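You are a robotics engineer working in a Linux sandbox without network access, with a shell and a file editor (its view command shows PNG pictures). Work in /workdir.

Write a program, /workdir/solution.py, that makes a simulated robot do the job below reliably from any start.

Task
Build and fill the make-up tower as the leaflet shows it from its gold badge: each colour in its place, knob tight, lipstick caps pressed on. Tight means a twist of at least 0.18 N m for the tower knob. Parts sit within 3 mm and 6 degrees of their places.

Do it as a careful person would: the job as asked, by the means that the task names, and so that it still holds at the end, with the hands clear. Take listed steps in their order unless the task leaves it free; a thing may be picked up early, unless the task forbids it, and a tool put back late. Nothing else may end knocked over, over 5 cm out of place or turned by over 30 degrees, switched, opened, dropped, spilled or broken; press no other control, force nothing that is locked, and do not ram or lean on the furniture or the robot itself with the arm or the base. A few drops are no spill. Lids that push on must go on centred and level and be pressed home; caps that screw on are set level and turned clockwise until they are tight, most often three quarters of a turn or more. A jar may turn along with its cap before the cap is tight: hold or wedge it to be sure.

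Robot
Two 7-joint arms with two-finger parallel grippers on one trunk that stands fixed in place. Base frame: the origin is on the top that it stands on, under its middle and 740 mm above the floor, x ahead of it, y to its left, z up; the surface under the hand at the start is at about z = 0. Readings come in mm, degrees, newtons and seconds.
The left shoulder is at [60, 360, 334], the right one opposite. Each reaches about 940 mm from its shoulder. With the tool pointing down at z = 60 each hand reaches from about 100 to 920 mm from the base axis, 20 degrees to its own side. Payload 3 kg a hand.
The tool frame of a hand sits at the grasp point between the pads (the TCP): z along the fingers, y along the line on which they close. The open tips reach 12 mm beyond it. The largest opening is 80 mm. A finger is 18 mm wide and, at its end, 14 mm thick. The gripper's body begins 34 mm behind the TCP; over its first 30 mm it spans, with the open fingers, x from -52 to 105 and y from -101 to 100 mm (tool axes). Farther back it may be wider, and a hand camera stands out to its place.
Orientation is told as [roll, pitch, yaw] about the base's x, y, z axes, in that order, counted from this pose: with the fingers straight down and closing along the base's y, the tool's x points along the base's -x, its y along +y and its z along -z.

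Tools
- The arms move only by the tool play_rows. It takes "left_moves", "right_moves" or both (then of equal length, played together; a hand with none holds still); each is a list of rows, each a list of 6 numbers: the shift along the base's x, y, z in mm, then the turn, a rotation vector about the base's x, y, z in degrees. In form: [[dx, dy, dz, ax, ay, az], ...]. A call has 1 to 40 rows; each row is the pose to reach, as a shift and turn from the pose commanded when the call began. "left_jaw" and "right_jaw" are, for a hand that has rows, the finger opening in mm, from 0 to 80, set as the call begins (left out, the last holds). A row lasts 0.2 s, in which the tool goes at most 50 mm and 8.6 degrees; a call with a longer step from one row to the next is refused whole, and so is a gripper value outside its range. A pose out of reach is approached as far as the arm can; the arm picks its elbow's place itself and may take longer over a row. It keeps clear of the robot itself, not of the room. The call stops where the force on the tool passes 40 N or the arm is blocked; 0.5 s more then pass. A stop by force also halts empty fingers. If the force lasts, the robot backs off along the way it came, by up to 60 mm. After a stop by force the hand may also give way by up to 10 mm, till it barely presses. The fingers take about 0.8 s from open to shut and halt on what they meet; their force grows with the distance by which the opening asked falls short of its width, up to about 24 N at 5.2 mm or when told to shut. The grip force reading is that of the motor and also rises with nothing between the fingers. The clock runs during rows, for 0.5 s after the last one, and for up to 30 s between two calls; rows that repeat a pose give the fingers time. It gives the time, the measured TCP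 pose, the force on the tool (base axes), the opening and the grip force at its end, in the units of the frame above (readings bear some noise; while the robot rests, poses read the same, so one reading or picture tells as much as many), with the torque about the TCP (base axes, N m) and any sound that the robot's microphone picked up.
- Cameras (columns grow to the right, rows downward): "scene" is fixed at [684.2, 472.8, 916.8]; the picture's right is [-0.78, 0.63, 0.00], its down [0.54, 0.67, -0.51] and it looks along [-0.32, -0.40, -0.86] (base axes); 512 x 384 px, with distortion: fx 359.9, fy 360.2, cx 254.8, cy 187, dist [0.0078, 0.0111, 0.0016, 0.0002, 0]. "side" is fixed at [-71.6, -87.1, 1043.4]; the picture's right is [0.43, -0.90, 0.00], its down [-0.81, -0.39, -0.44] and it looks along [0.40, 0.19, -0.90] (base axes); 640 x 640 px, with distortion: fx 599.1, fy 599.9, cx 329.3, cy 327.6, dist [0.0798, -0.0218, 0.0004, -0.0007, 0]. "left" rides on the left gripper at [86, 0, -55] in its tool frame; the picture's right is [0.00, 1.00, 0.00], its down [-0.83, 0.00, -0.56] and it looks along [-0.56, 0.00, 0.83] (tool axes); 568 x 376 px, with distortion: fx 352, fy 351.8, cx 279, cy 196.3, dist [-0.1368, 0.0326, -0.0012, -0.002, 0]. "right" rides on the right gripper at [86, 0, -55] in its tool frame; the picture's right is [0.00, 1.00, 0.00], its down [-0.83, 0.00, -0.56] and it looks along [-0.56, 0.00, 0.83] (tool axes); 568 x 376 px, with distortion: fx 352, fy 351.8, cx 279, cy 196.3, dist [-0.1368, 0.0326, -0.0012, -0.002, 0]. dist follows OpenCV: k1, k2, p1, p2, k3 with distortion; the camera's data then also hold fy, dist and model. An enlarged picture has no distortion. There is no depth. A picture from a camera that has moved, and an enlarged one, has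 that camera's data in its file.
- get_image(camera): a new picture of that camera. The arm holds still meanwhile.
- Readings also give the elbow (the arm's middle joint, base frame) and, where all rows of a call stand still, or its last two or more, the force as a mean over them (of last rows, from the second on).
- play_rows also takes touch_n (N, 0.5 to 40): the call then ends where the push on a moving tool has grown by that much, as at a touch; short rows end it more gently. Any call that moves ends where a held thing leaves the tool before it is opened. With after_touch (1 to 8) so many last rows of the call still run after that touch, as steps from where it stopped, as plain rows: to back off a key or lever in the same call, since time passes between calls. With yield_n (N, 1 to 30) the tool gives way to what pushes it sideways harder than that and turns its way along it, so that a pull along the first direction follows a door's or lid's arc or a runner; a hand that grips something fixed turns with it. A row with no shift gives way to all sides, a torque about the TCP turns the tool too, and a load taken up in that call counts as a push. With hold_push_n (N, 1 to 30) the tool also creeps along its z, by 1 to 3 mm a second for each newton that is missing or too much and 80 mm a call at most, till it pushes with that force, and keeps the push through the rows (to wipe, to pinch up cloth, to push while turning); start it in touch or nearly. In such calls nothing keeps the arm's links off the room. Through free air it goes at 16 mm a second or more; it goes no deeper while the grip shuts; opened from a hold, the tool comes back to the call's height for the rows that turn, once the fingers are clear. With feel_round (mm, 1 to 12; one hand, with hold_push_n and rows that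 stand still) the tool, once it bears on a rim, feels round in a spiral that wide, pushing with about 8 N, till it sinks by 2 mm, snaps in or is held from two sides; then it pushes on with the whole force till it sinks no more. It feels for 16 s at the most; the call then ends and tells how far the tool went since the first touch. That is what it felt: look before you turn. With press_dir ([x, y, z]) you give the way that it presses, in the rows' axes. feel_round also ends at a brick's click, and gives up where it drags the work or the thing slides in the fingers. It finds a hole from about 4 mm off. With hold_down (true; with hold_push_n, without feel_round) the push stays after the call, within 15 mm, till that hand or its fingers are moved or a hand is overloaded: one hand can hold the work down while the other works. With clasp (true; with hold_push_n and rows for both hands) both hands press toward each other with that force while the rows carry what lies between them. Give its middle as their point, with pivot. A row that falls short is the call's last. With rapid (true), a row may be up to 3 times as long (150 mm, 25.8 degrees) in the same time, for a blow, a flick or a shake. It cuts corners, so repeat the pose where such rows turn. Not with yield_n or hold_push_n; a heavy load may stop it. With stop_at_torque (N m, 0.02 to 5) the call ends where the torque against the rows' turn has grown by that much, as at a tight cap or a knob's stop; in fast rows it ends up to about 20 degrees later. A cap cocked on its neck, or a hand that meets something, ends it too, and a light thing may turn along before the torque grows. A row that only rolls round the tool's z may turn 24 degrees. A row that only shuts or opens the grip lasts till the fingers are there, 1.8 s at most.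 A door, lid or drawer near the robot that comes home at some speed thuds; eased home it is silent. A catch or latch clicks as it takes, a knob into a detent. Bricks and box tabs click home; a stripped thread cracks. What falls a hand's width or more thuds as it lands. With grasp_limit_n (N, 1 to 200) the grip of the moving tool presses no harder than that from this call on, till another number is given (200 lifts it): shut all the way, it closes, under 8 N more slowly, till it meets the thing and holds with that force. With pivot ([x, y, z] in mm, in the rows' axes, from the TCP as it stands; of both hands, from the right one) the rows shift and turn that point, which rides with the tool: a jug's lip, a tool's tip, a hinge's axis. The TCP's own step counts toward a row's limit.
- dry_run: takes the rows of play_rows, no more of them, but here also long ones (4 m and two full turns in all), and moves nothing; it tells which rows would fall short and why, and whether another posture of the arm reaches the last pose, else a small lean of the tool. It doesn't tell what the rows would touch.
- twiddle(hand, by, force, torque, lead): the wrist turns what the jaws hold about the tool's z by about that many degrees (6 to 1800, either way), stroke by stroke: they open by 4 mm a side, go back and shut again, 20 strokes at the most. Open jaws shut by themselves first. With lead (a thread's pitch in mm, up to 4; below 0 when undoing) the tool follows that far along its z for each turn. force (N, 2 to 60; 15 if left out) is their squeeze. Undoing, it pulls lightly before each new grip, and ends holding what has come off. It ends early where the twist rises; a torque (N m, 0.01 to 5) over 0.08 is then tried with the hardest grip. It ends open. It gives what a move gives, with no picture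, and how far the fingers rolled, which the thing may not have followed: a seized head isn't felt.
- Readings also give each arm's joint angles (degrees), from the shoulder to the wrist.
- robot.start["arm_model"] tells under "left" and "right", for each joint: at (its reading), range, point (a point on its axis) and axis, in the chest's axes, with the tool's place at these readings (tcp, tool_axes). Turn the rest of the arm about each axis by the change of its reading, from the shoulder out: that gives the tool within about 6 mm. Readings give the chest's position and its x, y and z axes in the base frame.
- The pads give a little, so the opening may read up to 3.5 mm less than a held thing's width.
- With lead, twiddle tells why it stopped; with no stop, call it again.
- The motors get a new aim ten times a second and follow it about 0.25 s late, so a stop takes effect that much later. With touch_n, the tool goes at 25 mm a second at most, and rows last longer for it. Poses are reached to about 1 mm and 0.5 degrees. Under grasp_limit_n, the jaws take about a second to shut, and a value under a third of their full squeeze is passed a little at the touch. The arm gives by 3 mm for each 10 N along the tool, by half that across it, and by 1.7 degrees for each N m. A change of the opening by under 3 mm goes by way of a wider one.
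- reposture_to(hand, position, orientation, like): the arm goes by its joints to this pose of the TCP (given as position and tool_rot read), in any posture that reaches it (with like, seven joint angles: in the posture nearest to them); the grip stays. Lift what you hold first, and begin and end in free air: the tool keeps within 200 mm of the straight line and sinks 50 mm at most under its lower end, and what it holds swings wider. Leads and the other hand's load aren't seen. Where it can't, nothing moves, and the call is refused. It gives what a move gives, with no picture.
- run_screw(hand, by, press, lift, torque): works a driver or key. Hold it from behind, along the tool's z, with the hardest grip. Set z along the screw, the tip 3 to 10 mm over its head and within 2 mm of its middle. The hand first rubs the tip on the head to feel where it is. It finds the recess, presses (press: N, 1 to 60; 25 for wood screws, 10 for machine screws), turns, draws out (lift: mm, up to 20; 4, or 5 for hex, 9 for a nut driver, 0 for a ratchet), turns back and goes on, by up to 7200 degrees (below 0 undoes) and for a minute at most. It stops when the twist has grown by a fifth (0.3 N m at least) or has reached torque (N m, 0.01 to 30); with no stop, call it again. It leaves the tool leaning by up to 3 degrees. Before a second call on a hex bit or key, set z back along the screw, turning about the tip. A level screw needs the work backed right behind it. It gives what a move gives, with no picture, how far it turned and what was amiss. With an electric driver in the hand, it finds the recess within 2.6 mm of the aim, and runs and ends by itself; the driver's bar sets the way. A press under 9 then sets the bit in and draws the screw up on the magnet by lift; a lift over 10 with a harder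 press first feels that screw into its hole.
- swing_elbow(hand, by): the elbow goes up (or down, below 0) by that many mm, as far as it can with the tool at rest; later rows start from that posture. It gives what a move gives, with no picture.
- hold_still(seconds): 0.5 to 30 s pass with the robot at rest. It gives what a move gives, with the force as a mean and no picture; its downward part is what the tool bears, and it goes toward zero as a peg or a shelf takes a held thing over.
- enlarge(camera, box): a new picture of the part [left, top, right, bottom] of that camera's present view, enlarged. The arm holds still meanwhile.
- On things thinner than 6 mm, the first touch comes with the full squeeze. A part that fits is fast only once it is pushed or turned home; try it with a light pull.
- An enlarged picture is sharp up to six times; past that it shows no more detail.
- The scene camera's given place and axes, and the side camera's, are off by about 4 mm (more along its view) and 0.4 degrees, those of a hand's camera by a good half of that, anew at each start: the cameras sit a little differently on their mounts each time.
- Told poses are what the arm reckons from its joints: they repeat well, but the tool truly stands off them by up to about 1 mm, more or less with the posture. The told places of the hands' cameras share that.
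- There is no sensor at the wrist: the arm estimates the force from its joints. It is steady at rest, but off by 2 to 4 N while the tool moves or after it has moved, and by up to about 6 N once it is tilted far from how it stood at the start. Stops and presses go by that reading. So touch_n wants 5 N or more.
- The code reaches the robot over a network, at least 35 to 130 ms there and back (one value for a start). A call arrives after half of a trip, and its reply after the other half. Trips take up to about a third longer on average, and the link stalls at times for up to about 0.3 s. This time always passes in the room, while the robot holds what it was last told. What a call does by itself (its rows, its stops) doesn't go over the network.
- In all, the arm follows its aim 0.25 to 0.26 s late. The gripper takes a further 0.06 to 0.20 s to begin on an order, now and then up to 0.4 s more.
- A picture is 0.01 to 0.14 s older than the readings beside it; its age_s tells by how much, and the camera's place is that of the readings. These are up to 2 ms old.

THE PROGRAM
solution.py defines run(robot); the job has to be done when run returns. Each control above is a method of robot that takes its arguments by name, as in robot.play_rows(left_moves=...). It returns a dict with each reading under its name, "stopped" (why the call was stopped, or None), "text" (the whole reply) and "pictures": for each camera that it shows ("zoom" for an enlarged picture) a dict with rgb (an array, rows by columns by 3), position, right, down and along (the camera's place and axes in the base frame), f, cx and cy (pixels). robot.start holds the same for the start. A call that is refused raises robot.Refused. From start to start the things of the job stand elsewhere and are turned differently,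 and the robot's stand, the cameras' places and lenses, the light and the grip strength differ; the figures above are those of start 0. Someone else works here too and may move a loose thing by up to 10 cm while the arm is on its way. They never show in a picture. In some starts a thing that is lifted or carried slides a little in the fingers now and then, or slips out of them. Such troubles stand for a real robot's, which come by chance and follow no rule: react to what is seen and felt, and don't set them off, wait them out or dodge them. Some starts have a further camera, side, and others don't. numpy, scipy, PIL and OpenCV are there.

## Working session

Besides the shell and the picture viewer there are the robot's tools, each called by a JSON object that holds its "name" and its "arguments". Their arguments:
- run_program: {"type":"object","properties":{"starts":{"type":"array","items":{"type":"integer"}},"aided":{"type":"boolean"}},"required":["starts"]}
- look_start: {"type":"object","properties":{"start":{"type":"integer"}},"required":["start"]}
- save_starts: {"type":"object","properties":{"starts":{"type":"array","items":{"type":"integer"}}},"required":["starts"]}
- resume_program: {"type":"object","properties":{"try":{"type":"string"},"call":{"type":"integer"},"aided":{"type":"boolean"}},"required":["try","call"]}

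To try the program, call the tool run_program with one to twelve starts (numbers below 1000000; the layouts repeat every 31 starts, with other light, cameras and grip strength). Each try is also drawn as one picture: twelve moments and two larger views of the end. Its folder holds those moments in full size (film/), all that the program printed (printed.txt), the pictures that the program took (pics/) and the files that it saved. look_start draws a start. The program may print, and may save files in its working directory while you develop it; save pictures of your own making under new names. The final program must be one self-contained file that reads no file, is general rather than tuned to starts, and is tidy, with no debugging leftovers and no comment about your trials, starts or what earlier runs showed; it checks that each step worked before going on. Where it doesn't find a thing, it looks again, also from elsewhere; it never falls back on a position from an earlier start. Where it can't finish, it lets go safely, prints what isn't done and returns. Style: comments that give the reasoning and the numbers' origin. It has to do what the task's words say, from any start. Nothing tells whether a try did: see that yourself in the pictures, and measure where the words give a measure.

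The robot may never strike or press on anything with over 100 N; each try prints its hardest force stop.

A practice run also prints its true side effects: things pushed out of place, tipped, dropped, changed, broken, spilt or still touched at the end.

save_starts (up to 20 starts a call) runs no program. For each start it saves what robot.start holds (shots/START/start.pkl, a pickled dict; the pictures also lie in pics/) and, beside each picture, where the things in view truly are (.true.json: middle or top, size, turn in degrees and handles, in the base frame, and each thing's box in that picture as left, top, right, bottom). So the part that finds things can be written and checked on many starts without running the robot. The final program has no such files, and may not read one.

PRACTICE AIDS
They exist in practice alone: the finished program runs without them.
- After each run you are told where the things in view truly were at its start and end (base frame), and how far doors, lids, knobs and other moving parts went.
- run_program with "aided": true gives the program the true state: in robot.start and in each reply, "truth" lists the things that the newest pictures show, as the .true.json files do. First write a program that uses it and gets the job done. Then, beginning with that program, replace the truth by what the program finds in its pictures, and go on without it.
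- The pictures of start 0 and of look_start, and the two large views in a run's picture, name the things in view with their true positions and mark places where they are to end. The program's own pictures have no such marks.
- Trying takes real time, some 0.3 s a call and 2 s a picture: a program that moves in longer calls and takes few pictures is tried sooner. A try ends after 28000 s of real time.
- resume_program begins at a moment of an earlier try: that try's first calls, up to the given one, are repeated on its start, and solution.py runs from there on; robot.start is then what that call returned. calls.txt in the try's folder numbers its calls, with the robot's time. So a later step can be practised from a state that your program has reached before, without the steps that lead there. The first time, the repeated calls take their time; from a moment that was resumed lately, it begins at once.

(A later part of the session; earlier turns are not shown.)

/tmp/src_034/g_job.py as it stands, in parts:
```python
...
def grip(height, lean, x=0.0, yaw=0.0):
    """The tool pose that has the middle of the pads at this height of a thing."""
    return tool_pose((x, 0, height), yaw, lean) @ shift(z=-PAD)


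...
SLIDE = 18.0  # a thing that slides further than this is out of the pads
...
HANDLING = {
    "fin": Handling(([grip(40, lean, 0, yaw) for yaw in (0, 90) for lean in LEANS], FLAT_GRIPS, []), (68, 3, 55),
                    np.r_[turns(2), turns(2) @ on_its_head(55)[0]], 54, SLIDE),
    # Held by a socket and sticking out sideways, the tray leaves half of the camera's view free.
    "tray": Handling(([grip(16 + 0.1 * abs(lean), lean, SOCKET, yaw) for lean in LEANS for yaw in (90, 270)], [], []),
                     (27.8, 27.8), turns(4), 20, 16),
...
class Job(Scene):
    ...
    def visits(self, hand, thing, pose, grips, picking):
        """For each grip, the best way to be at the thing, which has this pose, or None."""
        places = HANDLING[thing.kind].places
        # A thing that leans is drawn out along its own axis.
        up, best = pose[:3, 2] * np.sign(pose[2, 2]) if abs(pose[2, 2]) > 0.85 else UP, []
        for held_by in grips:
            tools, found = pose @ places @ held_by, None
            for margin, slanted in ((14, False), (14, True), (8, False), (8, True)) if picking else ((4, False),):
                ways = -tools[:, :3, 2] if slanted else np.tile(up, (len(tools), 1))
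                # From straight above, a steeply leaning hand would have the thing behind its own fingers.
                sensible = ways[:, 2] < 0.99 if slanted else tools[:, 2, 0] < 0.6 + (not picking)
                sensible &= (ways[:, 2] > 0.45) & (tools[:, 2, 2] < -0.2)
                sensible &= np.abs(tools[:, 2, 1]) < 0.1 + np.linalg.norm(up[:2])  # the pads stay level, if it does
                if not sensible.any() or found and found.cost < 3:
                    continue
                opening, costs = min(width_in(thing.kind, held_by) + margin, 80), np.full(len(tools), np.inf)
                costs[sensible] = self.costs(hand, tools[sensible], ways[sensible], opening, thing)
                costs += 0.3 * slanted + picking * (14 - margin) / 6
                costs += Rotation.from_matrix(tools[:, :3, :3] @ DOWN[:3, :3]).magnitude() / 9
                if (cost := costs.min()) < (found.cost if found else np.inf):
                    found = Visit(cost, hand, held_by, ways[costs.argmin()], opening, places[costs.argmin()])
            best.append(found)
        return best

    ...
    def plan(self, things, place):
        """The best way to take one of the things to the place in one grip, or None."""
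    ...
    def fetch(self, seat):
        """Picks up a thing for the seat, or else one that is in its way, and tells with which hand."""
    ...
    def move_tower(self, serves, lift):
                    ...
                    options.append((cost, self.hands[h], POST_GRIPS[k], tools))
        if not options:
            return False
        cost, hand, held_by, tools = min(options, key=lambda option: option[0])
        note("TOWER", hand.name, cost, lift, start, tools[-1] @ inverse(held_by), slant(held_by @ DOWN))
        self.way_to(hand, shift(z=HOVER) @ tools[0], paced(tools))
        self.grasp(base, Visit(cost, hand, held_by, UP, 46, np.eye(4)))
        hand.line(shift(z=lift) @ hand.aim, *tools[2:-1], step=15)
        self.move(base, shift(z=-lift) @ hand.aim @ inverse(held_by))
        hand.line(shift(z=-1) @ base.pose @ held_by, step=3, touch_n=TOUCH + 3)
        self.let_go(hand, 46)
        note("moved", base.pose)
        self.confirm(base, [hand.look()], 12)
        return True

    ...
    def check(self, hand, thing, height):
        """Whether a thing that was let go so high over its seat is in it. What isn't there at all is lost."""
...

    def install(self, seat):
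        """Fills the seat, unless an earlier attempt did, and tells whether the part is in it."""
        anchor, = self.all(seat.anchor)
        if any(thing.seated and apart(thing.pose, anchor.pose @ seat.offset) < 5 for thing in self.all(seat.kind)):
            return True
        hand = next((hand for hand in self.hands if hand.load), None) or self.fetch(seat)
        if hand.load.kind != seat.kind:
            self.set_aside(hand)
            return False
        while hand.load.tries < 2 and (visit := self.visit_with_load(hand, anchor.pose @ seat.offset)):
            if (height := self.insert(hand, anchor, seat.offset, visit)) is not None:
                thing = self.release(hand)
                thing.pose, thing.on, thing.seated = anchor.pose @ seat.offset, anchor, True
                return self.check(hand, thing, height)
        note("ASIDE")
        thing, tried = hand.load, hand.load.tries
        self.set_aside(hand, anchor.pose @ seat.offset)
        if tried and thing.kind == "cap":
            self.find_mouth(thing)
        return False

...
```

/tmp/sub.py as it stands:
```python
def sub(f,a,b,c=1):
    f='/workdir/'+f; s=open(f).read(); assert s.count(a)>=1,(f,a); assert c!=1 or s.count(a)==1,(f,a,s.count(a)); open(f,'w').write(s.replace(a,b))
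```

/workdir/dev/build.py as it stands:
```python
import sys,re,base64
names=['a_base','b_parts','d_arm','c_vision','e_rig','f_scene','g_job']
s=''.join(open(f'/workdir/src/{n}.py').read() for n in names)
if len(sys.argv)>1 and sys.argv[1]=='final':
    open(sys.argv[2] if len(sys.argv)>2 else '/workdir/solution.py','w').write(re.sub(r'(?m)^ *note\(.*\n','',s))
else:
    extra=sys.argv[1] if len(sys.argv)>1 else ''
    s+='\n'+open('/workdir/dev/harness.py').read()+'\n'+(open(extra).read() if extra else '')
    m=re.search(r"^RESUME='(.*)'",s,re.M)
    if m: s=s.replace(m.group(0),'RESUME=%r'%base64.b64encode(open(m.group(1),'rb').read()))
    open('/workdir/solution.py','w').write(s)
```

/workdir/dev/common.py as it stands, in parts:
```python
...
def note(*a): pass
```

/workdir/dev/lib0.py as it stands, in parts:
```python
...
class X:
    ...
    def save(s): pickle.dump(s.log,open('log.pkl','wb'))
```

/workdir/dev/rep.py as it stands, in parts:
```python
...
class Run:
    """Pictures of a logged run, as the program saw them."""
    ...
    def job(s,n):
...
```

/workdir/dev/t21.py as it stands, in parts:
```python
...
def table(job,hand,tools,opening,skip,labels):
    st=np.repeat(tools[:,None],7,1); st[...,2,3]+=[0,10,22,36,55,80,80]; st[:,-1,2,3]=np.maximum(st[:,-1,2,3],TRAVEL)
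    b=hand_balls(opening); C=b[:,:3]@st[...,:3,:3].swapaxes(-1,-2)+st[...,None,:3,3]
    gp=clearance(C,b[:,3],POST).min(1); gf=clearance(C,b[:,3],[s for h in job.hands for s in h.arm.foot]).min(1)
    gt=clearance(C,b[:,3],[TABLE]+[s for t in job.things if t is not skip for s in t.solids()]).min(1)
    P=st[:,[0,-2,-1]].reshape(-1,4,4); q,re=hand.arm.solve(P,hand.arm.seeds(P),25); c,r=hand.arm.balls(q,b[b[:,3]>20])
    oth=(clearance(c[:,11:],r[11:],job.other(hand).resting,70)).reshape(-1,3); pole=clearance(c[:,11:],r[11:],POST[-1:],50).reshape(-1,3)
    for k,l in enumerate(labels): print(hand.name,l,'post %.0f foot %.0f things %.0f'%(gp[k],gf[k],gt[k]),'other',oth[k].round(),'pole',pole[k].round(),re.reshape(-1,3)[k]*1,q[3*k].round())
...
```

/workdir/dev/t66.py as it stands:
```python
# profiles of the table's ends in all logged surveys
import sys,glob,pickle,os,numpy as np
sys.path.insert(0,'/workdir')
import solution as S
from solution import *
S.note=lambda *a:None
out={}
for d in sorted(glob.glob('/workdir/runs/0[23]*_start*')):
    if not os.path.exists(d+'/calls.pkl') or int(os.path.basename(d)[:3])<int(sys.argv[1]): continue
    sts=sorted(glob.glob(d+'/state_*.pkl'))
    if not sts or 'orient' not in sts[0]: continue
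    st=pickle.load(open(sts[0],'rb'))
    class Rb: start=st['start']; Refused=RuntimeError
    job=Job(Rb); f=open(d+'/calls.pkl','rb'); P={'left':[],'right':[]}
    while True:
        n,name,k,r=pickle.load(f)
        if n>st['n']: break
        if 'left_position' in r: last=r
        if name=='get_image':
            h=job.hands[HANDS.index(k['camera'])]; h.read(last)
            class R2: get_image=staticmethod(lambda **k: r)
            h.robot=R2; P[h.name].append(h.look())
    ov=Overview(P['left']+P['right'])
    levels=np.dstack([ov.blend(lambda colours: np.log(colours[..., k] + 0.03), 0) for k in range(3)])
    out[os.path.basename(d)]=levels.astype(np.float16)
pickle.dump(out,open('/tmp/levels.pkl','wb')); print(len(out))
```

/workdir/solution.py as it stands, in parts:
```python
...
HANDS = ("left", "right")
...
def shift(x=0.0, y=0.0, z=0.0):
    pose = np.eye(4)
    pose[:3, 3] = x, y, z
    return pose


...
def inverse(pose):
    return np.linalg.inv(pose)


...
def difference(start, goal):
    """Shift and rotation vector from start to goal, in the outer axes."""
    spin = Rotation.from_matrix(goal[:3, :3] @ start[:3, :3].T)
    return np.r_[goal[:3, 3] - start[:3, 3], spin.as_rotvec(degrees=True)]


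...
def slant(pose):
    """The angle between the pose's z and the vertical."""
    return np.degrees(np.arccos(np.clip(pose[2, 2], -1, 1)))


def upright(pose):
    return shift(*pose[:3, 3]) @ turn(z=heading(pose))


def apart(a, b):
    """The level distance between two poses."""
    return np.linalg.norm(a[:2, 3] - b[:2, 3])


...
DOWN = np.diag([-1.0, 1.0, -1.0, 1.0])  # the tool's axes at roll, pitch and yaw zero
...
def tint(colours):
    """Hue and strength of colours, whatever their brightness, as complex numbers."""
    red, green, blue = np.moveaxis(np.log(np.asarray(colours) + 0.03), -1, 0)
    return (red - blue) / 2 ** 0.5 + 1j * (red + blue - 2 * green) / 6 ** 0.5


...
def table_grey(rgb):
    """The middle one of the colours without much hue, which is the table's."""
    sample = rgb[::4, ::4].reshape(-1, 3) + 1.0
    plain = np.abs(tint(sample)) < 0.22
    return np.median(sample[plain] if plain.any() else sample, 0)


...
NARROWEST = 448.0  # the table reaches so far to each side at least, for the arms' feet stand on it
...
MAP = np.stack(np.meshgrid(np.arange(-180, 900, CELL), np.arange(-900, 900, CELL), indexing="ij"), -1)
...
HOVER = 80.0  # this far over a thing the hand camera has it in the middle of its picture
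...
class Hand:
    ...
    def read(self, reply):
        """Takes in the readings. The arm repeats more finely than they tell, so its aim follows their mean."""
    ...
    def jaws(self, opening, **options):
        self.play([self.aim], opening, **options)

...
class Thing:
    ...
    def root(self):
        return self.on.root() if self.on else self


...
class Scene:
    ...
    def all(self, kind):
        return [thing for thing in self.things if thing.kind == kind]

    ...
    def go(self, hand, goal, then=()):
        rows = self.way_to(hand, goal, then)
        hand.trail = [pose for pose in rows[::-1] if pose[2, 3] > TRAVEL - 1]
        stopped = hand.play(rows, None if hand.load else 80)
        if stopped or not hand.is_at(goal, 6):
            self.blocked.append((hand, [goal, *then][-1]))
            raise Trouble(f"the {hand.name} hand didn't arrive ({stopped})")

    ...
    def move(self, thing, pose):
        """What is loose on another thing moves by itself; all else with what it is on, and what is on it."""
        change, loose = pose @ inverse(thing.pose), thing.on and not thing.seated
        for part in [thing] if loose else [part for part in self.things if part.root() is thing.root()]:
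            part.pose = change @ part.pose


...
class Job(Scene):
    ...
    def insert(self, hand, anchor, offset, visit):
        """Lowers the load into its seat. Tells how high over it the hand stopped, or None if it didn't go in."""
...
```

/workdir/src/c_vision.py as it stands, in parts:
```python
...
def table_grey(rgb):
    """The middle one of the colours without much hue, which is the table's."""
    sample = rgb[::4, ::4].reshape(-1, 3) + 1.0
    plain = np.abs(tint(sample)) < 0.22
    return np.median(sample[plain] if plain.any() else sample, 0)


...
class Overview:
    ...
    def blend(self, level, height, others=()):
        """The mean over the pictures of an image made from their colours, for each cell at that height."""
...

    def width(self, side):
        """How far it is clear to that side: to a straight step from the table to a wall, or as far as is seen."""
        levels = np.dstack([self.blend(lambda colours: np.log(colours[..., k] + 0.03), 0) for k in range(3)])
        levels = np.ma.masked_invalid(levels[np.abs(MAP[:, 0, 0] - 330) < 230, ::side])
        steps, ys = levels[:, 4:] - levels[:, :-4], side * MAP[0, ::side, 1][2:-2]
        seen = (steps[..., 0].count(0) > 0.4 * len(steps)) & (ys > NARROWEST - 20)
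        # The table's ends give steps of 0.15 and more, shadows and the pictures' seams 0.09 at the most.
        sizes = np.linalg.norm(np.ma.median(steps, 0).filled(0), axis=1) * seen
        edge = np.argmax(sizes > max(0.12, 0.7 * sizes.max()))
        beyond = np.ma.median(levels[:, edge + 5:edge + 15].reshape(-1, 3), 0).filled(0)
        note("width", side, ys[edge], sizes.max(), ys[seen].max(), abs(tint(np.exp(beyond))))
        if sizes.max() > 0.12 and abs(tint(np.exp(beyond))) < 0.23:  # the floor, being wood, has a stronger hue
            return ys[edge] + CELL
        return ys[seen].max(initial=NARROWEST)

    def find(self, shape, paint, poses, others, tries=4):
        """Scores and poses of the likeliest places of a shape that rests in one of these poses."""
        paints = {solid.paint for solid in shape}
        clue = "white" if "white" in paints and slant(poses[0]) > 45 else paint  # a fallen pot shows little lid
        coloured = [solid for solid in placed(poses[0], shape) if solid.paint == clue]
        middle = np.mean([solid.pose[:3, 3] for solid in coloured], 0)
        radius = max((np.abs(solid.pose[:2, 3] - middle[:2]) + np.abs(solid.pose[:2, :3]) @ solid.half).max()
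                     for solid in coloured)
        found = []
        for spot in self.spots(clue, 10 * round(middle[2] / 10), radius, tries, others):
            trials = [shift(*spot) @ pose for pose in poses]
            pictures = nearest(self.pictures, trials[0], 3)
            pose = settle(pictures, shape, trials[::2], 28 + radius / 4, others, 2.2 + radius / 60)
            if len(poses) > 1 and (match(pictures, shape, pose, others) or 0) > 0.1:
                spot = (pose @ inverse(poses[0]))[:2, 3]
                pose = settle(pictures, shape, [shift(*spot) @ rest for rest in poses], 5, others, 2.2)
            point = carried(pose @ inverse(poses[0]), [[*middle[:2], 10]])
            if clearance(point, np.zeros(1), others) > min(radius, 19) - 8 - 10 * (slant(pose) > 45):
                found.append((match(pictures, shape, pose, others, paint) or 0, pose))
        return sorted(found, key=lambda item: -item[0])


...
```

```bash
cd /workdir; cat > dev/t69.py <<'E'
# casts of the survey pictures
import sys,glob,pickle,os,numpy as np
sys.path.insert(0,'/workdir')
from solution import *
from PIL import Image
for d in sorted(glob.glob('/workdir/runs/03*_start*')):
    fs={h:sorted(glob.glob(d+f'/pics/0[0-9][0-9]_{h}.png'))[1:5] for h in HANDS}
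    line=os.path.basename(d); bad=0
    for h in HANDS:
        if not fs[h]: continue
        t=[tint(table_grey(np.array(Image.open(f).convert('RGB')))/80) for f in fs[h]]
        m=np.median(np.real(t))+1j*np.median(np.imag(t))
        line+=f' | {abs(m):.2f}: '+' '.join(f'{abs(x-m):.2f}' for x in t); bad=max(bad,max(abs(x-m) for x in t),abs(m)/6)
    if bad>.028: print(line)
fs=sorted(glob.glob('/workdir/runs/033_start60/pics/0[0-9][0-9]_right.png'))[1:5]
W=Image.new('RGB',(568*2,376*2))
for i,f in enumerate(fs): W.paste(Image.open(f),(568*(i%2),376*(i//2)))
W.save('/tmp/v.png')
E
python3 dev/t69.py
```

```text
030_start34 | 0.09: 0.01 0.00 0.00 0.04 | 0.01: 0.00 0.01 0.01 0.00
030_start46 | 0.08: 0.00 0.00 0.00 0.03 | 0.05: 0.01 0.00 0.00 0.00
030_start55 | 0.05: 0.00 0.00 0.00 0.03 | 0.02: 0.01 0.01 0.01 0.00
031_start37 | 0.02: 0.00 0.00 0.00 0.03 | 0.07: 0.01 0.01 0.00 0.00
031_start47 | 0.02: 0.01 0.01 0.01 0.02 | 0.10: 0.01 0.01 0.01 0.04
033_start31 | 0.05: 0.01 0.00 0.00 0.03 | 0.04: 0.02 0.00 0.00 0.00
033_start51 | 0.09: 0.01 0.01 0.01 0.03 | 0.11: 0.01 0.01 0.00 0.01
033_start60 | 0.06: 0.00 0.01 0.00 0.02 | 0.19: 0.16 0.28 0.03 0.00
034_start104 | 0.13: 0.01 0.01 0.01 0.01 | 0.17: 0.00 0.00 0.00 0.00
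034_start109 | 0.02: 0.01 0.00 0.00 0.03 | 0.04: 0.02 0.00 0.00 0.00
034_start96 | 0.04: 0.00 0.00 0.00 0.03 | 0.05: 0.00 0.01 0.00 0.00
034_start99 | 0.05: 0.01 0.01 0.01 0.03 | 0.12: 0.01 0.01 0.01 0.01
035_start124 | 0.05: 0.01 0.00 0.00 0.03 | 0.03: 0.01 0.00 0.00 0.00
035_start144 | 0.09: 0.00 0.01 0.00 0.03 | 0.06: 0.02 0.00 0.00 0.00
037_start124 | 0.05: 0.01 0.00 0.00 0.03 | 0.03: 0.02 0.00 0.00 0.00
```

View /tmp/v.png

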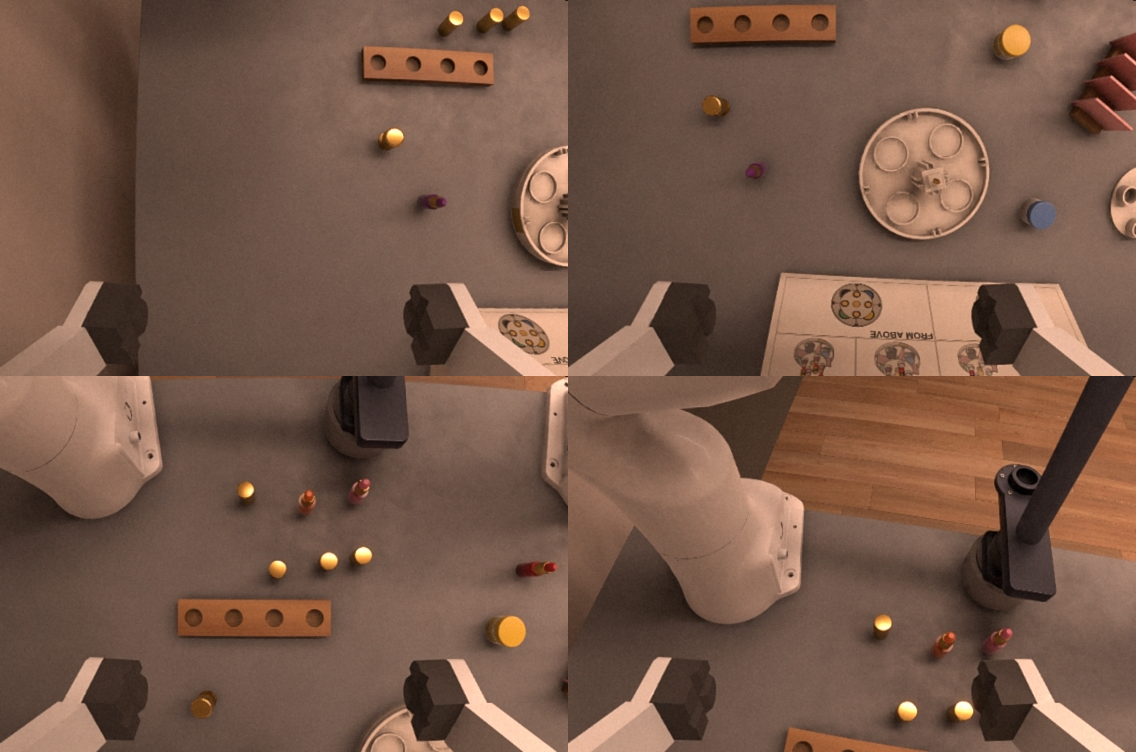

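```bash
cd /workdir; cat /tmp/sub.py; python3 - <<'E'
import sys; sys.path.insert(0,'/tmp')
from sub import sub
sub('src/c_vision.py','''    """The middle one of the colours without much hue, which is the table's."""
    sample = rgb[::4, ::4].reshape(-1, 3) + 1.0
    plain = np.abs(tint(sample)) < 0.22
    return np.median(sample[plain] if plain.any() else sample, 0)
''','''    """The table's colour. Whatever the camera's cast, it is the least warm of the large surfaces."""
    sample = rgb[::4, ::4].reshape(-1, 3) + 1.0
    hues = tint(sample)
    plain = np.abs(hues - np.percentile(hues.real, 25) - 1j * np.median(hues.imag)) < 0.22
    return np.median(sample[plain] if plain.any() else sample, 0)
''')
E
python3 dev/build.py; cat > dev/t70.py <<'E'
import sys,glob,os,numpy as np
sys.path.insert(0,'/workdir')
from solution import *
from PIL import Image
def old(rgb):
    sample = rgb[::4, ::4].reshape(-1, 3) + 1.0
    plain = np.abs(tint(sample)) < 0.22
    return np.median(sample[plain] if plain.any() else sample, 0)
for d in sorted(glob.glob('/workdir/runs/03[345]_start*')):
    line=os.path.basename(d)
    for h in HANDS:
        fs=sorted(glob.glob(d+f'/pics/*_{h}.png'))[1:]; fs=fs[:5]+fs[5::4]
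        ims=[np.array(Image.open(f).convert('RGB')) for f in fs]
        a=np.array([old(i) for i in ims]); b=np.array([table_grey(i) for i in ims])
        t=tint(b[:5]); m=np.median(t.real)+1j*np.median(t.imag); r=b.mean(1)/a.mean(1)
        line+=f' | cast {m.real:5.2f} {m.imag:5.2f} first '+' '.join(f'{abs(x-m):.2f}' for x in t[:4])+f' ratio {r.min():.2f} {r.max():.2f}'
    print(line)
E
python3 dev/t70.py; OMP_NUM_THREADS=1 python3 dev/t66.py 28
```

```text
def sub(f,a,b,c=1):
    f='/workdir/'+f; s=open(f).read(); assert s.count(a)>=1,(f,a); assert c!=1 or s.count(a)==1,(f,a,s.count(a)); open(f,'w').write(s.replace(a,b))
033_start31 | cast -0.04 -0.01 first 0.01 0.00 0.00 0.04 ratio 1.00 1.01 | cast -0.04 -0.01 first 0.02 0.00 0.00 0.00 ratio 1.00 1.00
033_start35 | cast -0.05 -0.00 first 0.00 0.00 0.01 0.02 ratio 1.00 1.01 | cast -0.03  0.01 first 0.02 0.01 0.01 0.00 ratio 1.00 1.01
033_start36 | cast  0.02 -0.00 first 0.01 0.00 0.01 0.02 ratio 1.00 1.00 | cast  0.05  0.01 first 0.01 0.01 0.01 0.00 ratio 0.98 1.00
033_start38 | cast  0.03 -0.01 first 0.01 0.00 0.02 0.00 ratio 1.00 1.00 | cast  0.04 -0.01 first 0.01 0.01 0.01 0.00 ratio 0.97 1.00
033_start51 | cast  0.09 -0.00 first 0.01 0.00 0.01 0.04 ratio 0.98 1.00 | cast  0.11  0.00 first 0.01 0.01 0.00 0.01 ratio 0.96 1.00
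033_start53 | cast -0.02  0.01 first 0.01 0.00 0.00 0.01 ratio 1.00 1.00 | cast -0.02  0.01 first 0.02 0.00 0.00 0.00 ratio 1.00 1.01
033_start56 | cast  0.06  0.01 first 0.01 0.01 0.00 0.04 ratio 0.93 1.00 | cast -0.01 -0.01 first 0.01 0.01 0.01 0.00 ratio 1.00 1.00
033_start60 | cast  0.07  0.00 first 0.01 0.01 0.00 0.02 ratio 0.93 1.00 | cast  0.30  0.04 first 0.02 0.01 0.01 0.00 ratio 0.40 1.53
033_start61 | cast  0.04  0.00 first 0.01 0.01 0.00 0.01 ratio 0.96 1.00 | cast -0.01 -0.01 first 0.01 0.00 0.01 0.01 ratio 1.00 1.00
033_start70 | cast  0.01 -0.01 first 0.01 0.01 0.00 0.01 ratio 0.99 1.00 | cast  0.02 -0.01 first 0.00 0.00 0.00 0.00 ratio 1.00 1.00
033_start74 | cast  0.05 -0.00 first 0.01 0.01 0.01 0.00 ratio 0.99 1.00 | cast  0.00  0.00 first 0.01 0.00 0.01 0.00 ratio 1.00 1.00
033_start81 | cast -0.02  0.01 first 0.00 0.01 0.01 0.01 ratio 1.00 1.01 | cast -0.02  0.00 first 0.00 0.00 0.01 0.00 ratio 1.00 1.01
034_start102 | cast  0.02  0.01 first 0.01 0.01 0.00 0.01 ratio 1.00 1.00 | cast  0.01  0.00 first 0.00 0.01 0.00 0.01 ratio 1.00 1.00
034_start103 | cast -0.02 -0.00 first 0.00 0.00 0.00 0.03 ratio 1.00 1.00 | cast  0.12  0.01 first 0.01 0.00 0.01 0.00 ratio 0.92 1.00
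034_start104 | cast  0.13 -0.00 first 0.01 0.01 0.00 0.01 ratio 0.89 1.01 | cast  0.18 -0.01 first 0.01 0.00 0.01 0.01 ratio 0.87 1.07
034_start106 | cast  0.02 -0.01 first 0.00 0.00 0.00 0.01 ratio 1.00 1.01 | cast  0.00 -0.01 first 0.01 0.01 0.01 0.02 ratio 1.00 1.00
034_start107 | cast  0.06 -0.02 first 0.01 0.01 0.00 0.02 ratio 0.99 1.01 | cast  0.09 -0.02 first 0.01 0.01 0.01 0.00 ratio 0.84 1.00
034_start108 | cast  0.03 -0.01 first 0.01 0.00 0.00 0.02 ratio 0.97 1.00 | cast  0.03 -0.00 first 0.01 0.01 0.01 0.01 ratio 0.99 1.00
034_start109 | cast -0.03  0.00 first 0.01 0.00 0.01 0.03 ratio 1.00 1.00 | cast -0.03 -0.02 first 0.01 0.00 0.01 0.00 ratio 1.00 1.01
034_start110 | cast  0.02  0.00 first 0.01 0.01 0.00 0.01 ratio 0.99 1.00 | cast  0.09  0.01 first 0.00 0.01 0.01 0.00 ratio 0.95 1.01
034_start94 | cast  0.04  0.00 first 0.01 0.01 0.00 0.02 ratio 0.92 1.00 | cast  0.03  0.00 first 0.01 0.01 0.01 0.00 ratio 0.99 1.00
034_start95 | cast -0.02 -0.02 first 0.00 0.00 0.01 0.02 ratio 0.99 1.00 | cast  0.00  0.01 first 0.01 0.01 0.01 0.01 ratio 1.00 1.00
034_start96 | cast -0.05  0.01 first 0.01 0.00 0.00 0.03 ratio 1.00 1.01 | cast -0.05  0.03 first 0.00 0.01 0.00 0.00 ratio 1.00 1.01
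034_start99 | cast  0.06 -0.01 first 0.01 0.01 0.00 0.03 ratio 0.95 1.00 | cast  0.12 -0.00 first 0.01 0.00 0.01 0.00 ratio 0.87 1.00
035_start111 | cast  0.09  0.00 first 0.00 0.00 0.00 0.02 ratio 0.84 1.00 | cast  0.11  0.01 first 0.01 0.00 0.01 0.01 ratio 0.85 1.00
035_start114 | cast -0.04 -0.00 first 0.01 0.00 0.00 0.02 ratio 0.99 1.01 | cast  0.02 -0.01 first 0.01 0.01 0.01 0.00 ratio 0.99 1.00
035_start116 | cast  0.04 -0.00 first 0.01 0.00 0.01 0.01 ratio 0.99 1.00 | cast -0.03 -0.02 first 0.01 0.00 0.00 0.00 ratio 1.00 1.00
035_start117 | cast -0.01 -0.01 first 0.00 0.00 0.01 0.03 ratio 1.00 1.00 | cast  0.00 -0.01 first 0.01 0.01 0.01 0.01 ratio 1.00 1.00
035_start119 | cast  0.02  0.01 first 0.01 0.01 0.00 0.01 ratio 1.00 1.00 | cast  0.10  0.01 first 0.02 0.00 0.01 0.00 ratio 0.93 1.00
035_start120 | cast  0.03  0.02 first 0.00 0.00 0.01 0.01 ratio 0.97 1.00 | cast -0.01  0.01 first 0.01 0.01 0.00 0.00 ratio 1.00 1.01
035_start121 | cast  0.03  0.01 first 0.01 0.02 0.00 0.01 ratio 0.99 1.00 | cast  0.01  0.01 first 0.00 0.01 0.01 0.01 ratio 1.00 1.00
035_start124 | cast  0.05 -0.01 first 0.01 0.00 0.00 0.03 ratio 0.97 1.00 | cast  0.03 -0.01 first 0.01 0.01 0.00 0.01 ratio 0.99 1.00
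035_start128 | cast -0.02  0.00 first 0.00 0.00 0.00 0.02 ratio 1.00 1.00 | cast -0.04  0.02 first 0.01 0.01 0.00 0.01 ratio 1.00 1.01
035_start131 | cast  0.00  0.00 first 0.01 0.00 0.00 0.01 ratio 1.00 1.00 | cast  0.00  0.00 first 0.01 0.01 0.01 0.00 ratio 1.00 1.00
035_start144 | cast  0.09 -0.01 first 0.01 0.01 0.00 0.03 ratio 0.94 1.00 | cast  0.08 -0.00 first 0.01 0.01 0.01 0.00 ratio 0.98 1.00
035_start149 | cast -0.04 -0.01 first 0.01 0.00 0.00 0.03 ratio 1.00 1.00 | cast -0.01 -0.02 first 0.01 0.00 0.01 0.00 ratio 1.00 1.00
55
```

```bash
cd /workdir; cat > dev/t71.py <<'E'
import sys,pickle,numpy as np,cv2
sys.path.insert(0,'/workdir')
from solution import *
L=pickle.load(open('/tmp/levels.pkl','rb'))
for name in sorted(L,key=lambda n:(int(n.split('start')[1])%31,n)):
    lay=int(name.split('start')[1])%31; line=f'{lay:2d} {name[:3]}_{name.split("start")[1]:>3}'
    for side in(-1,1):
        t=tint(np.exp(L[name].astype(float))[np.abs(MAP[:,0,0]-330)<230,::side]).real; ys=side*MAP[0,::side,1]
        seen=(np.isfinite(t).mean(0)>.4)&(ys>NARROWEST-20)
        ys,w=ys[seen],np.nanmedian(t[:,seen],0)
        e=np.argmax(np.r_[w,1]>0.05)
        line+=f' | end {np.r_[ys,ys[-1]][e]:.0f} before {w[:max(e-3,1)].max():5.2f} after '+(' '.join(f'{x:.2f}' for x in w[e:e+12:3])).ljust(20)
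    print(line)
E
python3 dev/t71.py
```

```text
 0 033_ 31 | end 604 before -0.00 after 0.09 0.09 0.08 0.08  | end 696 before -0.01 after 0.06 0.34 0.33 0.33 
 0 037_124 | end 600 before -0.00 after 0.08 0.10 0.09 0.08  | end 700 before -0.00 after 0.23 0.34 0.34 0.35 
 1 034_ 94 | end 652 before  0.01 after 0.07 0.10 0.09 0.08  | end 652 before -0.00 after 0.19 0.38 0.37 0.36 
 2 030_ 33 | end 652 before -0.00 after 0.07 0.08 0.08 0.08  | end 644 before -0.01 after 0.11 0.32 0.31 0.31 
 2 031_ 33 | end 652 before  0.00 after 0.06 0.08 0.08 0.08  | end 644 before -0.01 after 0.12 0.33 0.33 0.33 
 2 034_ 95 | end 652 before -0.00 after 0.06 0.08 0.08 0.07  | end 648 before -0.01 after 0.19 0.34 0.35 0.34 
 3 030_ 34 | end 452 before  0.00 after 0.14 0.17 0.14 0.12  | end 816 before  0.00 after                     
 3 034_ 96 | end 452 before -0.00 after 0.08 0.10 0.11 0.11  | end 784 before  0.00 after                     
 4 033_ 35 | end 648 before -0.00 after 0.06 0.09 0.08 0.08  | end 648 before -0.00 after 0.22 0.33 0.33 0.32 
 5 033_ 36 | end 652 before  0.00 after 0.06 0.09 0.08 0.08  | end 652 before -0.00 after 0.16 0.35 0.34 0.33 
 6 030_ 37 | end 652 before -0.00 after 0.07 0.09 0.09 0.08  | end 648 before -0.00 after 0.19 0.31 0.32 0.32 
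 6 031_ 37 | end 652 before -0.00 after 0.05 0.08 0.07 0.07  | end 648 before -0.00 after 0.22 0.34 0.33 0.31 
 6 034_ 99 | end 652 before  0.00 after 0.09 0.09 0.08 0.08  | end 648 before  0.00 after 0.08 0.38 0.38 0.36 
 7 030_ 38 | end 796 before  0.01 after                      | end 452 before -0.00 after 0.13 0.35 0.35 0.35 
 7 031_ 38 | end 760 before  0.01 after                      | end 452 before -0.00 after 0.11 0.34 0.35 0.34 
 7 033_ 38 | end 760 before  0.01 after                      | end 452 before -0.01 after 0.10 0.33 0.34 0.34 
 7 037_131 | end 760 before  0.00 after                      | end 444 before -0.01 after 0.09 0.35 0.35 0.35 
 8 032_ 39 | end 652 before -0.00 after 0.06 0.08 0.08 0.07  | end 652 before -0.00 after 0.21 0.33 0.33 0.32 
 8 033_ 70 | end 656 before  0.00 after 0.09 0.10 0.09 0.09  | end 648 before -0.00 after 0.06 0.32 0.32 0.31 
 9 030_ 40 | end 796 before  0.00 after                      | end 448 before -0.00 after 0.14 0.37 0.37 0.39 
 9 034_102 | end 756 before  0.01 after                      | end 452 before -0.00 after 0.22 0.34 0.34 0.35 
10 032_ 41 | end 708 before  0.00 after 0.08 0.08 0.08 0.08  | end 596 before -0.00 after 0.09 0.33 0.36 0.36 
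10 034_103 | end 704 before  0.01 after 0.06 0.09 0.09 0.08  | end 596 before -0.01 after 0.24 0.33 0.33 0.34 
11 030_ 42 | end 648 before -0.00 after 0.09 0.09 0.09 0.08  | end 652 before -0.01 after 0.14 0.35 0.35 0.34 
11 034_104 | end 656 before  0.01 after 0.09 0.10 0.09 0.09  | end 648 before -0.00 after 0.07 0.39 0.36 0.39 
12 032_ 43 | end 760 before  0.00 after                      | end 452 before -0.01 after 0.08 0.33 0.33 0.34 
12 033_ 74 | end 756 before  0.00 after                      | end 452 before -0.00 after 0.23 0.33 0.35 0.36 
13 030_ 44 | end 796 before  0.01 after                      | end 500 before -0.00 after 0.23 0.37 0.36 0.36 
13 034_106 | end 760 before  0.00 after                      | end 500 before -0.00 after 0.21 0.36 0.35 0.35 
14 030_ 45 | end 652 before  0.00 after 0.09 0.09 0.09 0.08  | end 648 before -0.01 after 0.18 0.31 0.31 0.32 
14 034_107 | end 656 before -0.00 after 0.08 0.08 0.08 0.07  | end 648 before  0.00 after 0.16 0.34 0.35 0.33 
15 030_ 46 | end 504 before -0.01 after 0.07 0.14 0.13 0.12  | end 800 before  0.00 after 0.15 0.35           
15 034_108 | end 500 before -0.00 after 0.07 0.13 0.12 0.11  | end 780 before  0.00 after                     
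16 031_ 47 | end 652 before -0.00 after 0.07 0.09 0.09 0.08  | end 652 before -0.01 after 0.10 0.32 0.32 0.31 
16 034_109 | end 652 before  0.00 after 0.08 0.09 0.08 0.08  | end 648 before -0.00 after 0.21 0.34 0.34 0.34 
17 030_ 48 | end 752 before  0.01 after 0.08 0.09 0.09 0.08  | end 548 before -0.00 after 0.17 0.34 0.34 0.33 
17 034_110 | end 756 before  0.01 after 0.08                 | end 548 before -0.00 after 0.12 0.30 0.29 0.29 
18 031_ 49 | end 652 before  0.00 after 0.07 0.08 0.08 0.07  | end 648 before -0.01 after 0.10 0.33 0.33 0.32 
19 033_ 81 | end 552 before  0.01 after 0.09 0.12 0.11 0.10  | end 752 before -0.00 after 0.22 0.32 0.32      
20 031_ 51 | end 604 before -0.00 after 0.08 0.11 0.10 0.09  | end 696 before -0.00 after 0.08 0.42 0.40 0.40 
20 033_ 51 | end 604 before -0.00 after 0.08 0.11 0.10 0.09  | end 696 before  0.00 after 0.08 0.43 0.42 0.41 
21 031_ 52 | end 752 before -0.00 after 0.07                 | end 552 before -0.01 after 0.23 0.32 0.35 0.33 
22 033_ 53 | end 652 before -0.00 after 0.06 0.08 0.08 0.07  | end 648 before -0.00 after 0.13 0.32 0.33 0.31 
23 030_ 54 | end 452 before  0.00 after 0.15 0.17 0.13 0.11  | end 816 before -0.00 after                     
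23 037_116 | end 452 before -0.00 after 0.09 0.10 0.11 0.11  | end 780 before -0.01 after                     
24 030_ 55 | end 556 before -0.00 after 0.12 0.12 0.11 0.10  | end 748 before -0.00 after 0.06 0.34 0.35 0.33 
24 031_ 55 | end 556 before  0.00 after 0.11 0.12 0.10 0.10  | end 748 before -0.00 after 0.08 0.34 0.34      
24 032_ 55 | end 556 before -0.00 after 0.11 0.12 0.10 0.10  | end 748 before -0.00 after 0.07 0.35 0.34      
25 031_ 56 | end 548 before  0.00 after 0.07 0.11 0.10 0.09  | end 744 before -0.00 after 0.15 0.35 0.36      
25 033_ 56 | end 548 before  0.00 after 0.07 0.11 0.10 0.09  | end 744 before -0.00 after 0.13 0.37 0.35 0.37 
26 031_ 57 | end 652 before -0.00 after 0.09 0.09 0.08 0.08  | end 656 before -0.01 after 0.25 0.33 0.35 0.34 
27 031_ 58 | end 600 before  0.00 after 0.09 0.10 0.09 0.08  | end 700 before -0.00 after 0.16 0.30 0.29 0.30 
28 031_ 59 | end 752 before -0.00 after 0.07                 | end 548 before -0.00 after 0.18 0.30 0.31 0.30 
29 033_ 60 | end 552 before  0.00 after 0.09 0.14 0.13 0.11  | end 744 before  0.00 after 0.14 0.33 0.33 0.34 
30 033_ 61 | end 656 before -0.00 after 0.08 0.09 0.08 0.08  | end 648 before -0.00 after 0.14 0.34 0.34 0.35 
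```

```bash
cd /workdir; python3 - <<'E'
import sys,re; sys.path.insert(0,'/tmp')
from sub import sub
s=open('src/c_vision.py').read()
a=s.index('    def width(self, side):'); b=s.index('    def find(self, shape, paint, poses, others, tries=4):')
s=s[:a]+'''    def width(self, side):
        """How far it is clear to that side: to the table's end if a wall shows beyond it, or as far as is seen."""
        warmth = self.blend(lambda colours: tint(colours).real, 0)[np.abs(MAP[:, 0, 0] - 330) < 230, ::side]
        ys = side * MAP[0, ::side, 1]
        seen = (np.isfinite(warmth).mean(0) > 0.4) & (ys > NARROWEST - 20)
        ys, warmth = ys[seen], np.nanmedian(warmth[:, seen], 0)
        # Shadows leave a hue as it is: 0.01 at most for the table, 0.07 to 0.17 for a wall, 0.29 or more for the floor.
        beyond = warmth > 0.04
        note("width", side, ys[beyond][:1], warmth[beyond][:12:3], ys.max(initial=NARROWEST))
        if beyond.any() and np.median(warmth[beyond][:12]) < 0.23:
            return ys[beyond][0]
        return ys.max(initial=NARROWEST)

'''+s[b:]
open('src/c_vision.py','w').write(s)
sub('src/g_job.py','''        self.move(base, shift(z=-lift) @ hand.aim @ inverse(held_by))
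''','''        # However it may have slid in the fingers, it comes to stand level on the table.
        pose = upright(hand.aim @ inverse(held_by))
        self.move(base, shift(z=-pose[2, 3]) @ pose)
''')
sub('src/g_job.py','''            for margin, slanted in ((14, False), (14, True), (8, False), (8, True)) if picking else ((4, False),):
''','''            for margin, slanted in itertools.product(margins, (False, True)) if picking else ((4, False),):
''')
sub('src/g_job.py','''        places = HANDLING[thing.kind].places
        # A thing that leans''','''        places = HANDLING[thing.kind].places
        margins = (14, 8, 5) if thing.root() is self.base else (14, 8)  # by so much the fingers open wider than it is
        # A thing that leans''')
sub('src/g_job.py','''    def install(self, seat):
        """Fills the seat, unless an earlier attempt did, and tells whether the part is in it."""
        anchor, = self.all(seat.anchor)
        if any(thing.seated and apart(thing.pose, anchor.pose @ seat.offset) < 5 for thing in self.all(seat.kind)):
            return True
        hand = next((hand for hand in self.hands if hand.load), None) or self.fetch(seat)
''','''    def check_fallen_in(self, thing, anchor, offset):
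        """A thing that has slipped out of the fingers into its own seat is checked like one that was put there."""
        place, grips = anchor.pose @ offset, HANDLING[thing.kind].grips[0]
        visits = [visit for hand in self.hands for visit in self.visits(hand, thing, place, grips, False) if visit]
        if visit := min(visits, key=lambda visit: visit.cost, default=None):
            self.go(visit.hand, shift(z=HOVER) @ place @ visit.place @ visit.grip, [place @ visit.place @ visit.grip])
            visit.hand.jaws(0, grasp_limit_n=200)
            thing.pose, thing.on, thing.seated = anchor.pose @ offset, anchor, True
        note("FALLEN IN", thing.kind)
        thing.tries += 1
        return thing.seated and self.check(visit.hand, thing, SLIDE)

    def install(self, seat):
        """Fills the seat, unless an earlier attempt did, and tells whether the part is in it."""
        anchor, = self.all(seat.anchor)
        handling, hand = HANDLING[seat.kind], next((hand for hand in self.hands if hand.load), None)
        for thing in self.all(seat.kind):
            errors = np.abs([difference(anchor.pose @ seat.offset, pose) for pose in thing.pose @ handling.places])
            if (errors < (4, 4, handling.inside, 10, 10, 10)).all(1).any():
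                if thing.seated or not (hand or thing.tries):
                    return thing.seated or self.check_fallen_in(thing, anchor, seat.offset)
        hand = hand or self.fetch(seat)
''')
E
python3 dev/build.py; cat > dev/t72.py <<'E'
import sys; sys.path.insert(0,'/workdir/dev')
from rep import *
import solution as S, time
R=Run('037_start116'); job=R.job(207)
g=job.all('green')[0]; g.seated=False
t=time.time(); p=job.plan([g],g.pose); print(p and (p.cost,p.start.opening,p.start.hand.name,slant(p.start.grip@DOWN)),time.time()-t)
for k in ('black','yellow'):
    g=job.all(k)[0]; g.seated=False; p=job.plan([g],g.pose); print(k,p and (p.cost,p.start.opening,p.start.hand.name,slant(p.start.grip@DOWN)))
E
cd dev; head -20 common.py; python3 t72.py; cat x_drop.py
```

```text
import pickle, glob, sys, re, time
sys.path.insert(0,'/workdir/dev')
from mk import mont
import os
for f in ('a_base','b_parts','d_arm','c_vision','e_rig','f_scene','g_job'):
    if os.path.exists(f'/workdir/src/{f}.py'): exec(compile(open(f'/workdir/src/{f}.py').read(),f'/workdir/src/{f}.py','exec'))
def kind_of(name):
    for k in ('base','fin','tray','cap','knob'):
        if name.endswith(k): return k
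    return name.split()[0]
def truth_things(T):
    out=[]
    for t in T:
        k=kind_of(t['name']); c=t['centre']
        out.append((k,shift(c[0],c[1],t['foot_top_z'][0])@turn(z=t['yaw']-(90 if k=='base' else 0))))
    return out
def read_pose(r,h):
    T=shift(*r[h+'_position']); T[:3,:3]=Rotation.from_euler('xyz',r[h+'_tool_rot'],degrees=True).as_matrix(); return T@DOWN
SURV={int(re.search(r'start(\d+)',f).group(1)):f for f in glob.glob('/workdir/runs/01[01]_start*/log.pkl')}
def note(*a): pass
(np.float64(10.123498156471292), 44.2, 'right', np.float64(29.999999999999993)) 2.6508471965789795
black (np.float64(10.107077854728047), 44.2, 'left', np.float64(29.999999999999993))
yellow (np.float64(9.80063122984118), 44.2, 'left', np.float64(29.999999999999993))
LIMIT=3000
_ins=Job.insert; _dropped=set(); _wider=Scene.ever_wider
def _only_near(self,pose):
    if pose is not None: yield next(_wider(self,pose))
Scene.ever_wider=_only_near
def _insert(self,hand,anchor,offset,visit):
    key=len(STEPS)-len(_STEPS)
    if anchor.kind!='fin rack' and key not in _dropped and key in _PLAN:
        _dropped.add(key); d=_PLAN[key]
        goal=anchor.pose@offset@visit.place@inverse(hand.held)
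        if d is None:
            spot=[p for p in self.spots(Thing('cap',np.eye(4)))]; spot=min(spot,key=lambda p:apart(p,hand.pose)); goal=shift(*(spot[:2,3]-goal[:2,3]),60)@goal
        else: goal=shift(d[0],d[1],HANDLING[hand.load.kind].entry+d[2])@goal
        self.go(hand,goal); thing=hand.load; note('FORCED',thing.kind,d)
        hand.load=None; hand.jaws(min(80,hand.width+8)); hand.load=thing; hand.jaws(0)
    return _ins(self,hand,anchor,offset,visit)
Job.insert=_insert
def _carry(job,thing,poses):
    for pose in poses:
        if job.plan([thing],pose):
            keep=[t for t in job.all(thing.kind) if t is not thing]; leaf=job.all('leaflet')[0]
            for t in keep: t.kind='x'
            try: hand=job.fetch(Seat(thing.kind,'leaflet',inverse(leaf.pose)@pose))
            finally:
                for t in keep: t.kind=thing.kind
            job.spots=lambda t:[pose]
            try: job.set_aside(hand)
            finally: del job.spots
            return
    raise Trouble('no carry')
def _photos(job,cap,count):
    for p in itertools.islice(job.views_round(cap.pose,225),count): note('PHOTO',cap.pose.round(3).tolist())
def main(job):
    global _PLAN
    rng=np.random.default_rng(int(abs(_P.start['left_position'][0]*10+_P.start['right_position'][1]*10)))
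    def off():
        r=rng.choice([0,0,6,15,35]); a=rng.uniform(0,7); return (round(r*np.cos(a)),round(r*np.sin(a)),int(rng.choice([22,50,50,80])))
    _PLAN={1:None,2:None,4:off(),6:off(),7:off(),8:(0,0,22),9:off(),10:off(),12:off(),14:off(),16:off()}
    job.persist(job.orient,job.survey())
    try:
        cap=min(job.all('cap'),key=lambda t:np.linalg.norm(t.pose[:2,3]-MIDDLE)); S=job.spots(cap)
        _carry(job,cap,[s@r for s in S for r in FALLEN['cap'][0][::6]]); _photos(job,cap,4)
        _carry(job,cap,[s@on_its_head(37)[0] for s in S]); _photos(job,cap,4); job.find_mouth(cap)
    except job.setbacks as t:
        note('CAP FAILED',repr(t))
        if isinstance(t,Lost):
            with suppress(Trouble): job.find_again(t.thing)
    while _STEPS:
        try: job.persist(job.install,_STEPS[0])
        except Trouble as t: note('GAVE UP',_STEPS[0].kind,t); job.withdraw()
        _STEPS.pop(0); note('DONE',len(STEPS)-len(_STEPS))
    job.withdraw()
```

```bash
cd /workdir; python3 - <<'E'
from PIL import Image, ImageDraw
import glob,json,numpy as np
fs=sorted(glob.glob('runs/035_start124/pics/*.png'),key=lambda f:int(f.split('/')[-1].split('_')[0]))[4:]
print(len(fs))
sel=fs[12::4][:72]
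W=Image.new('RGB',(227*8,150*9))
for i,n in enumerate(sel):
    im=Image.open(n).convert('RGB').resize((227,150)); ImageDraw.Draw(im).text((3,3),n.split('/')[-1][:-4],fill='yellow'); W.paste(im,(227*(i%8),150*(i//8)))
W.save('/tmp/v.png')
E
```

```text
236
```

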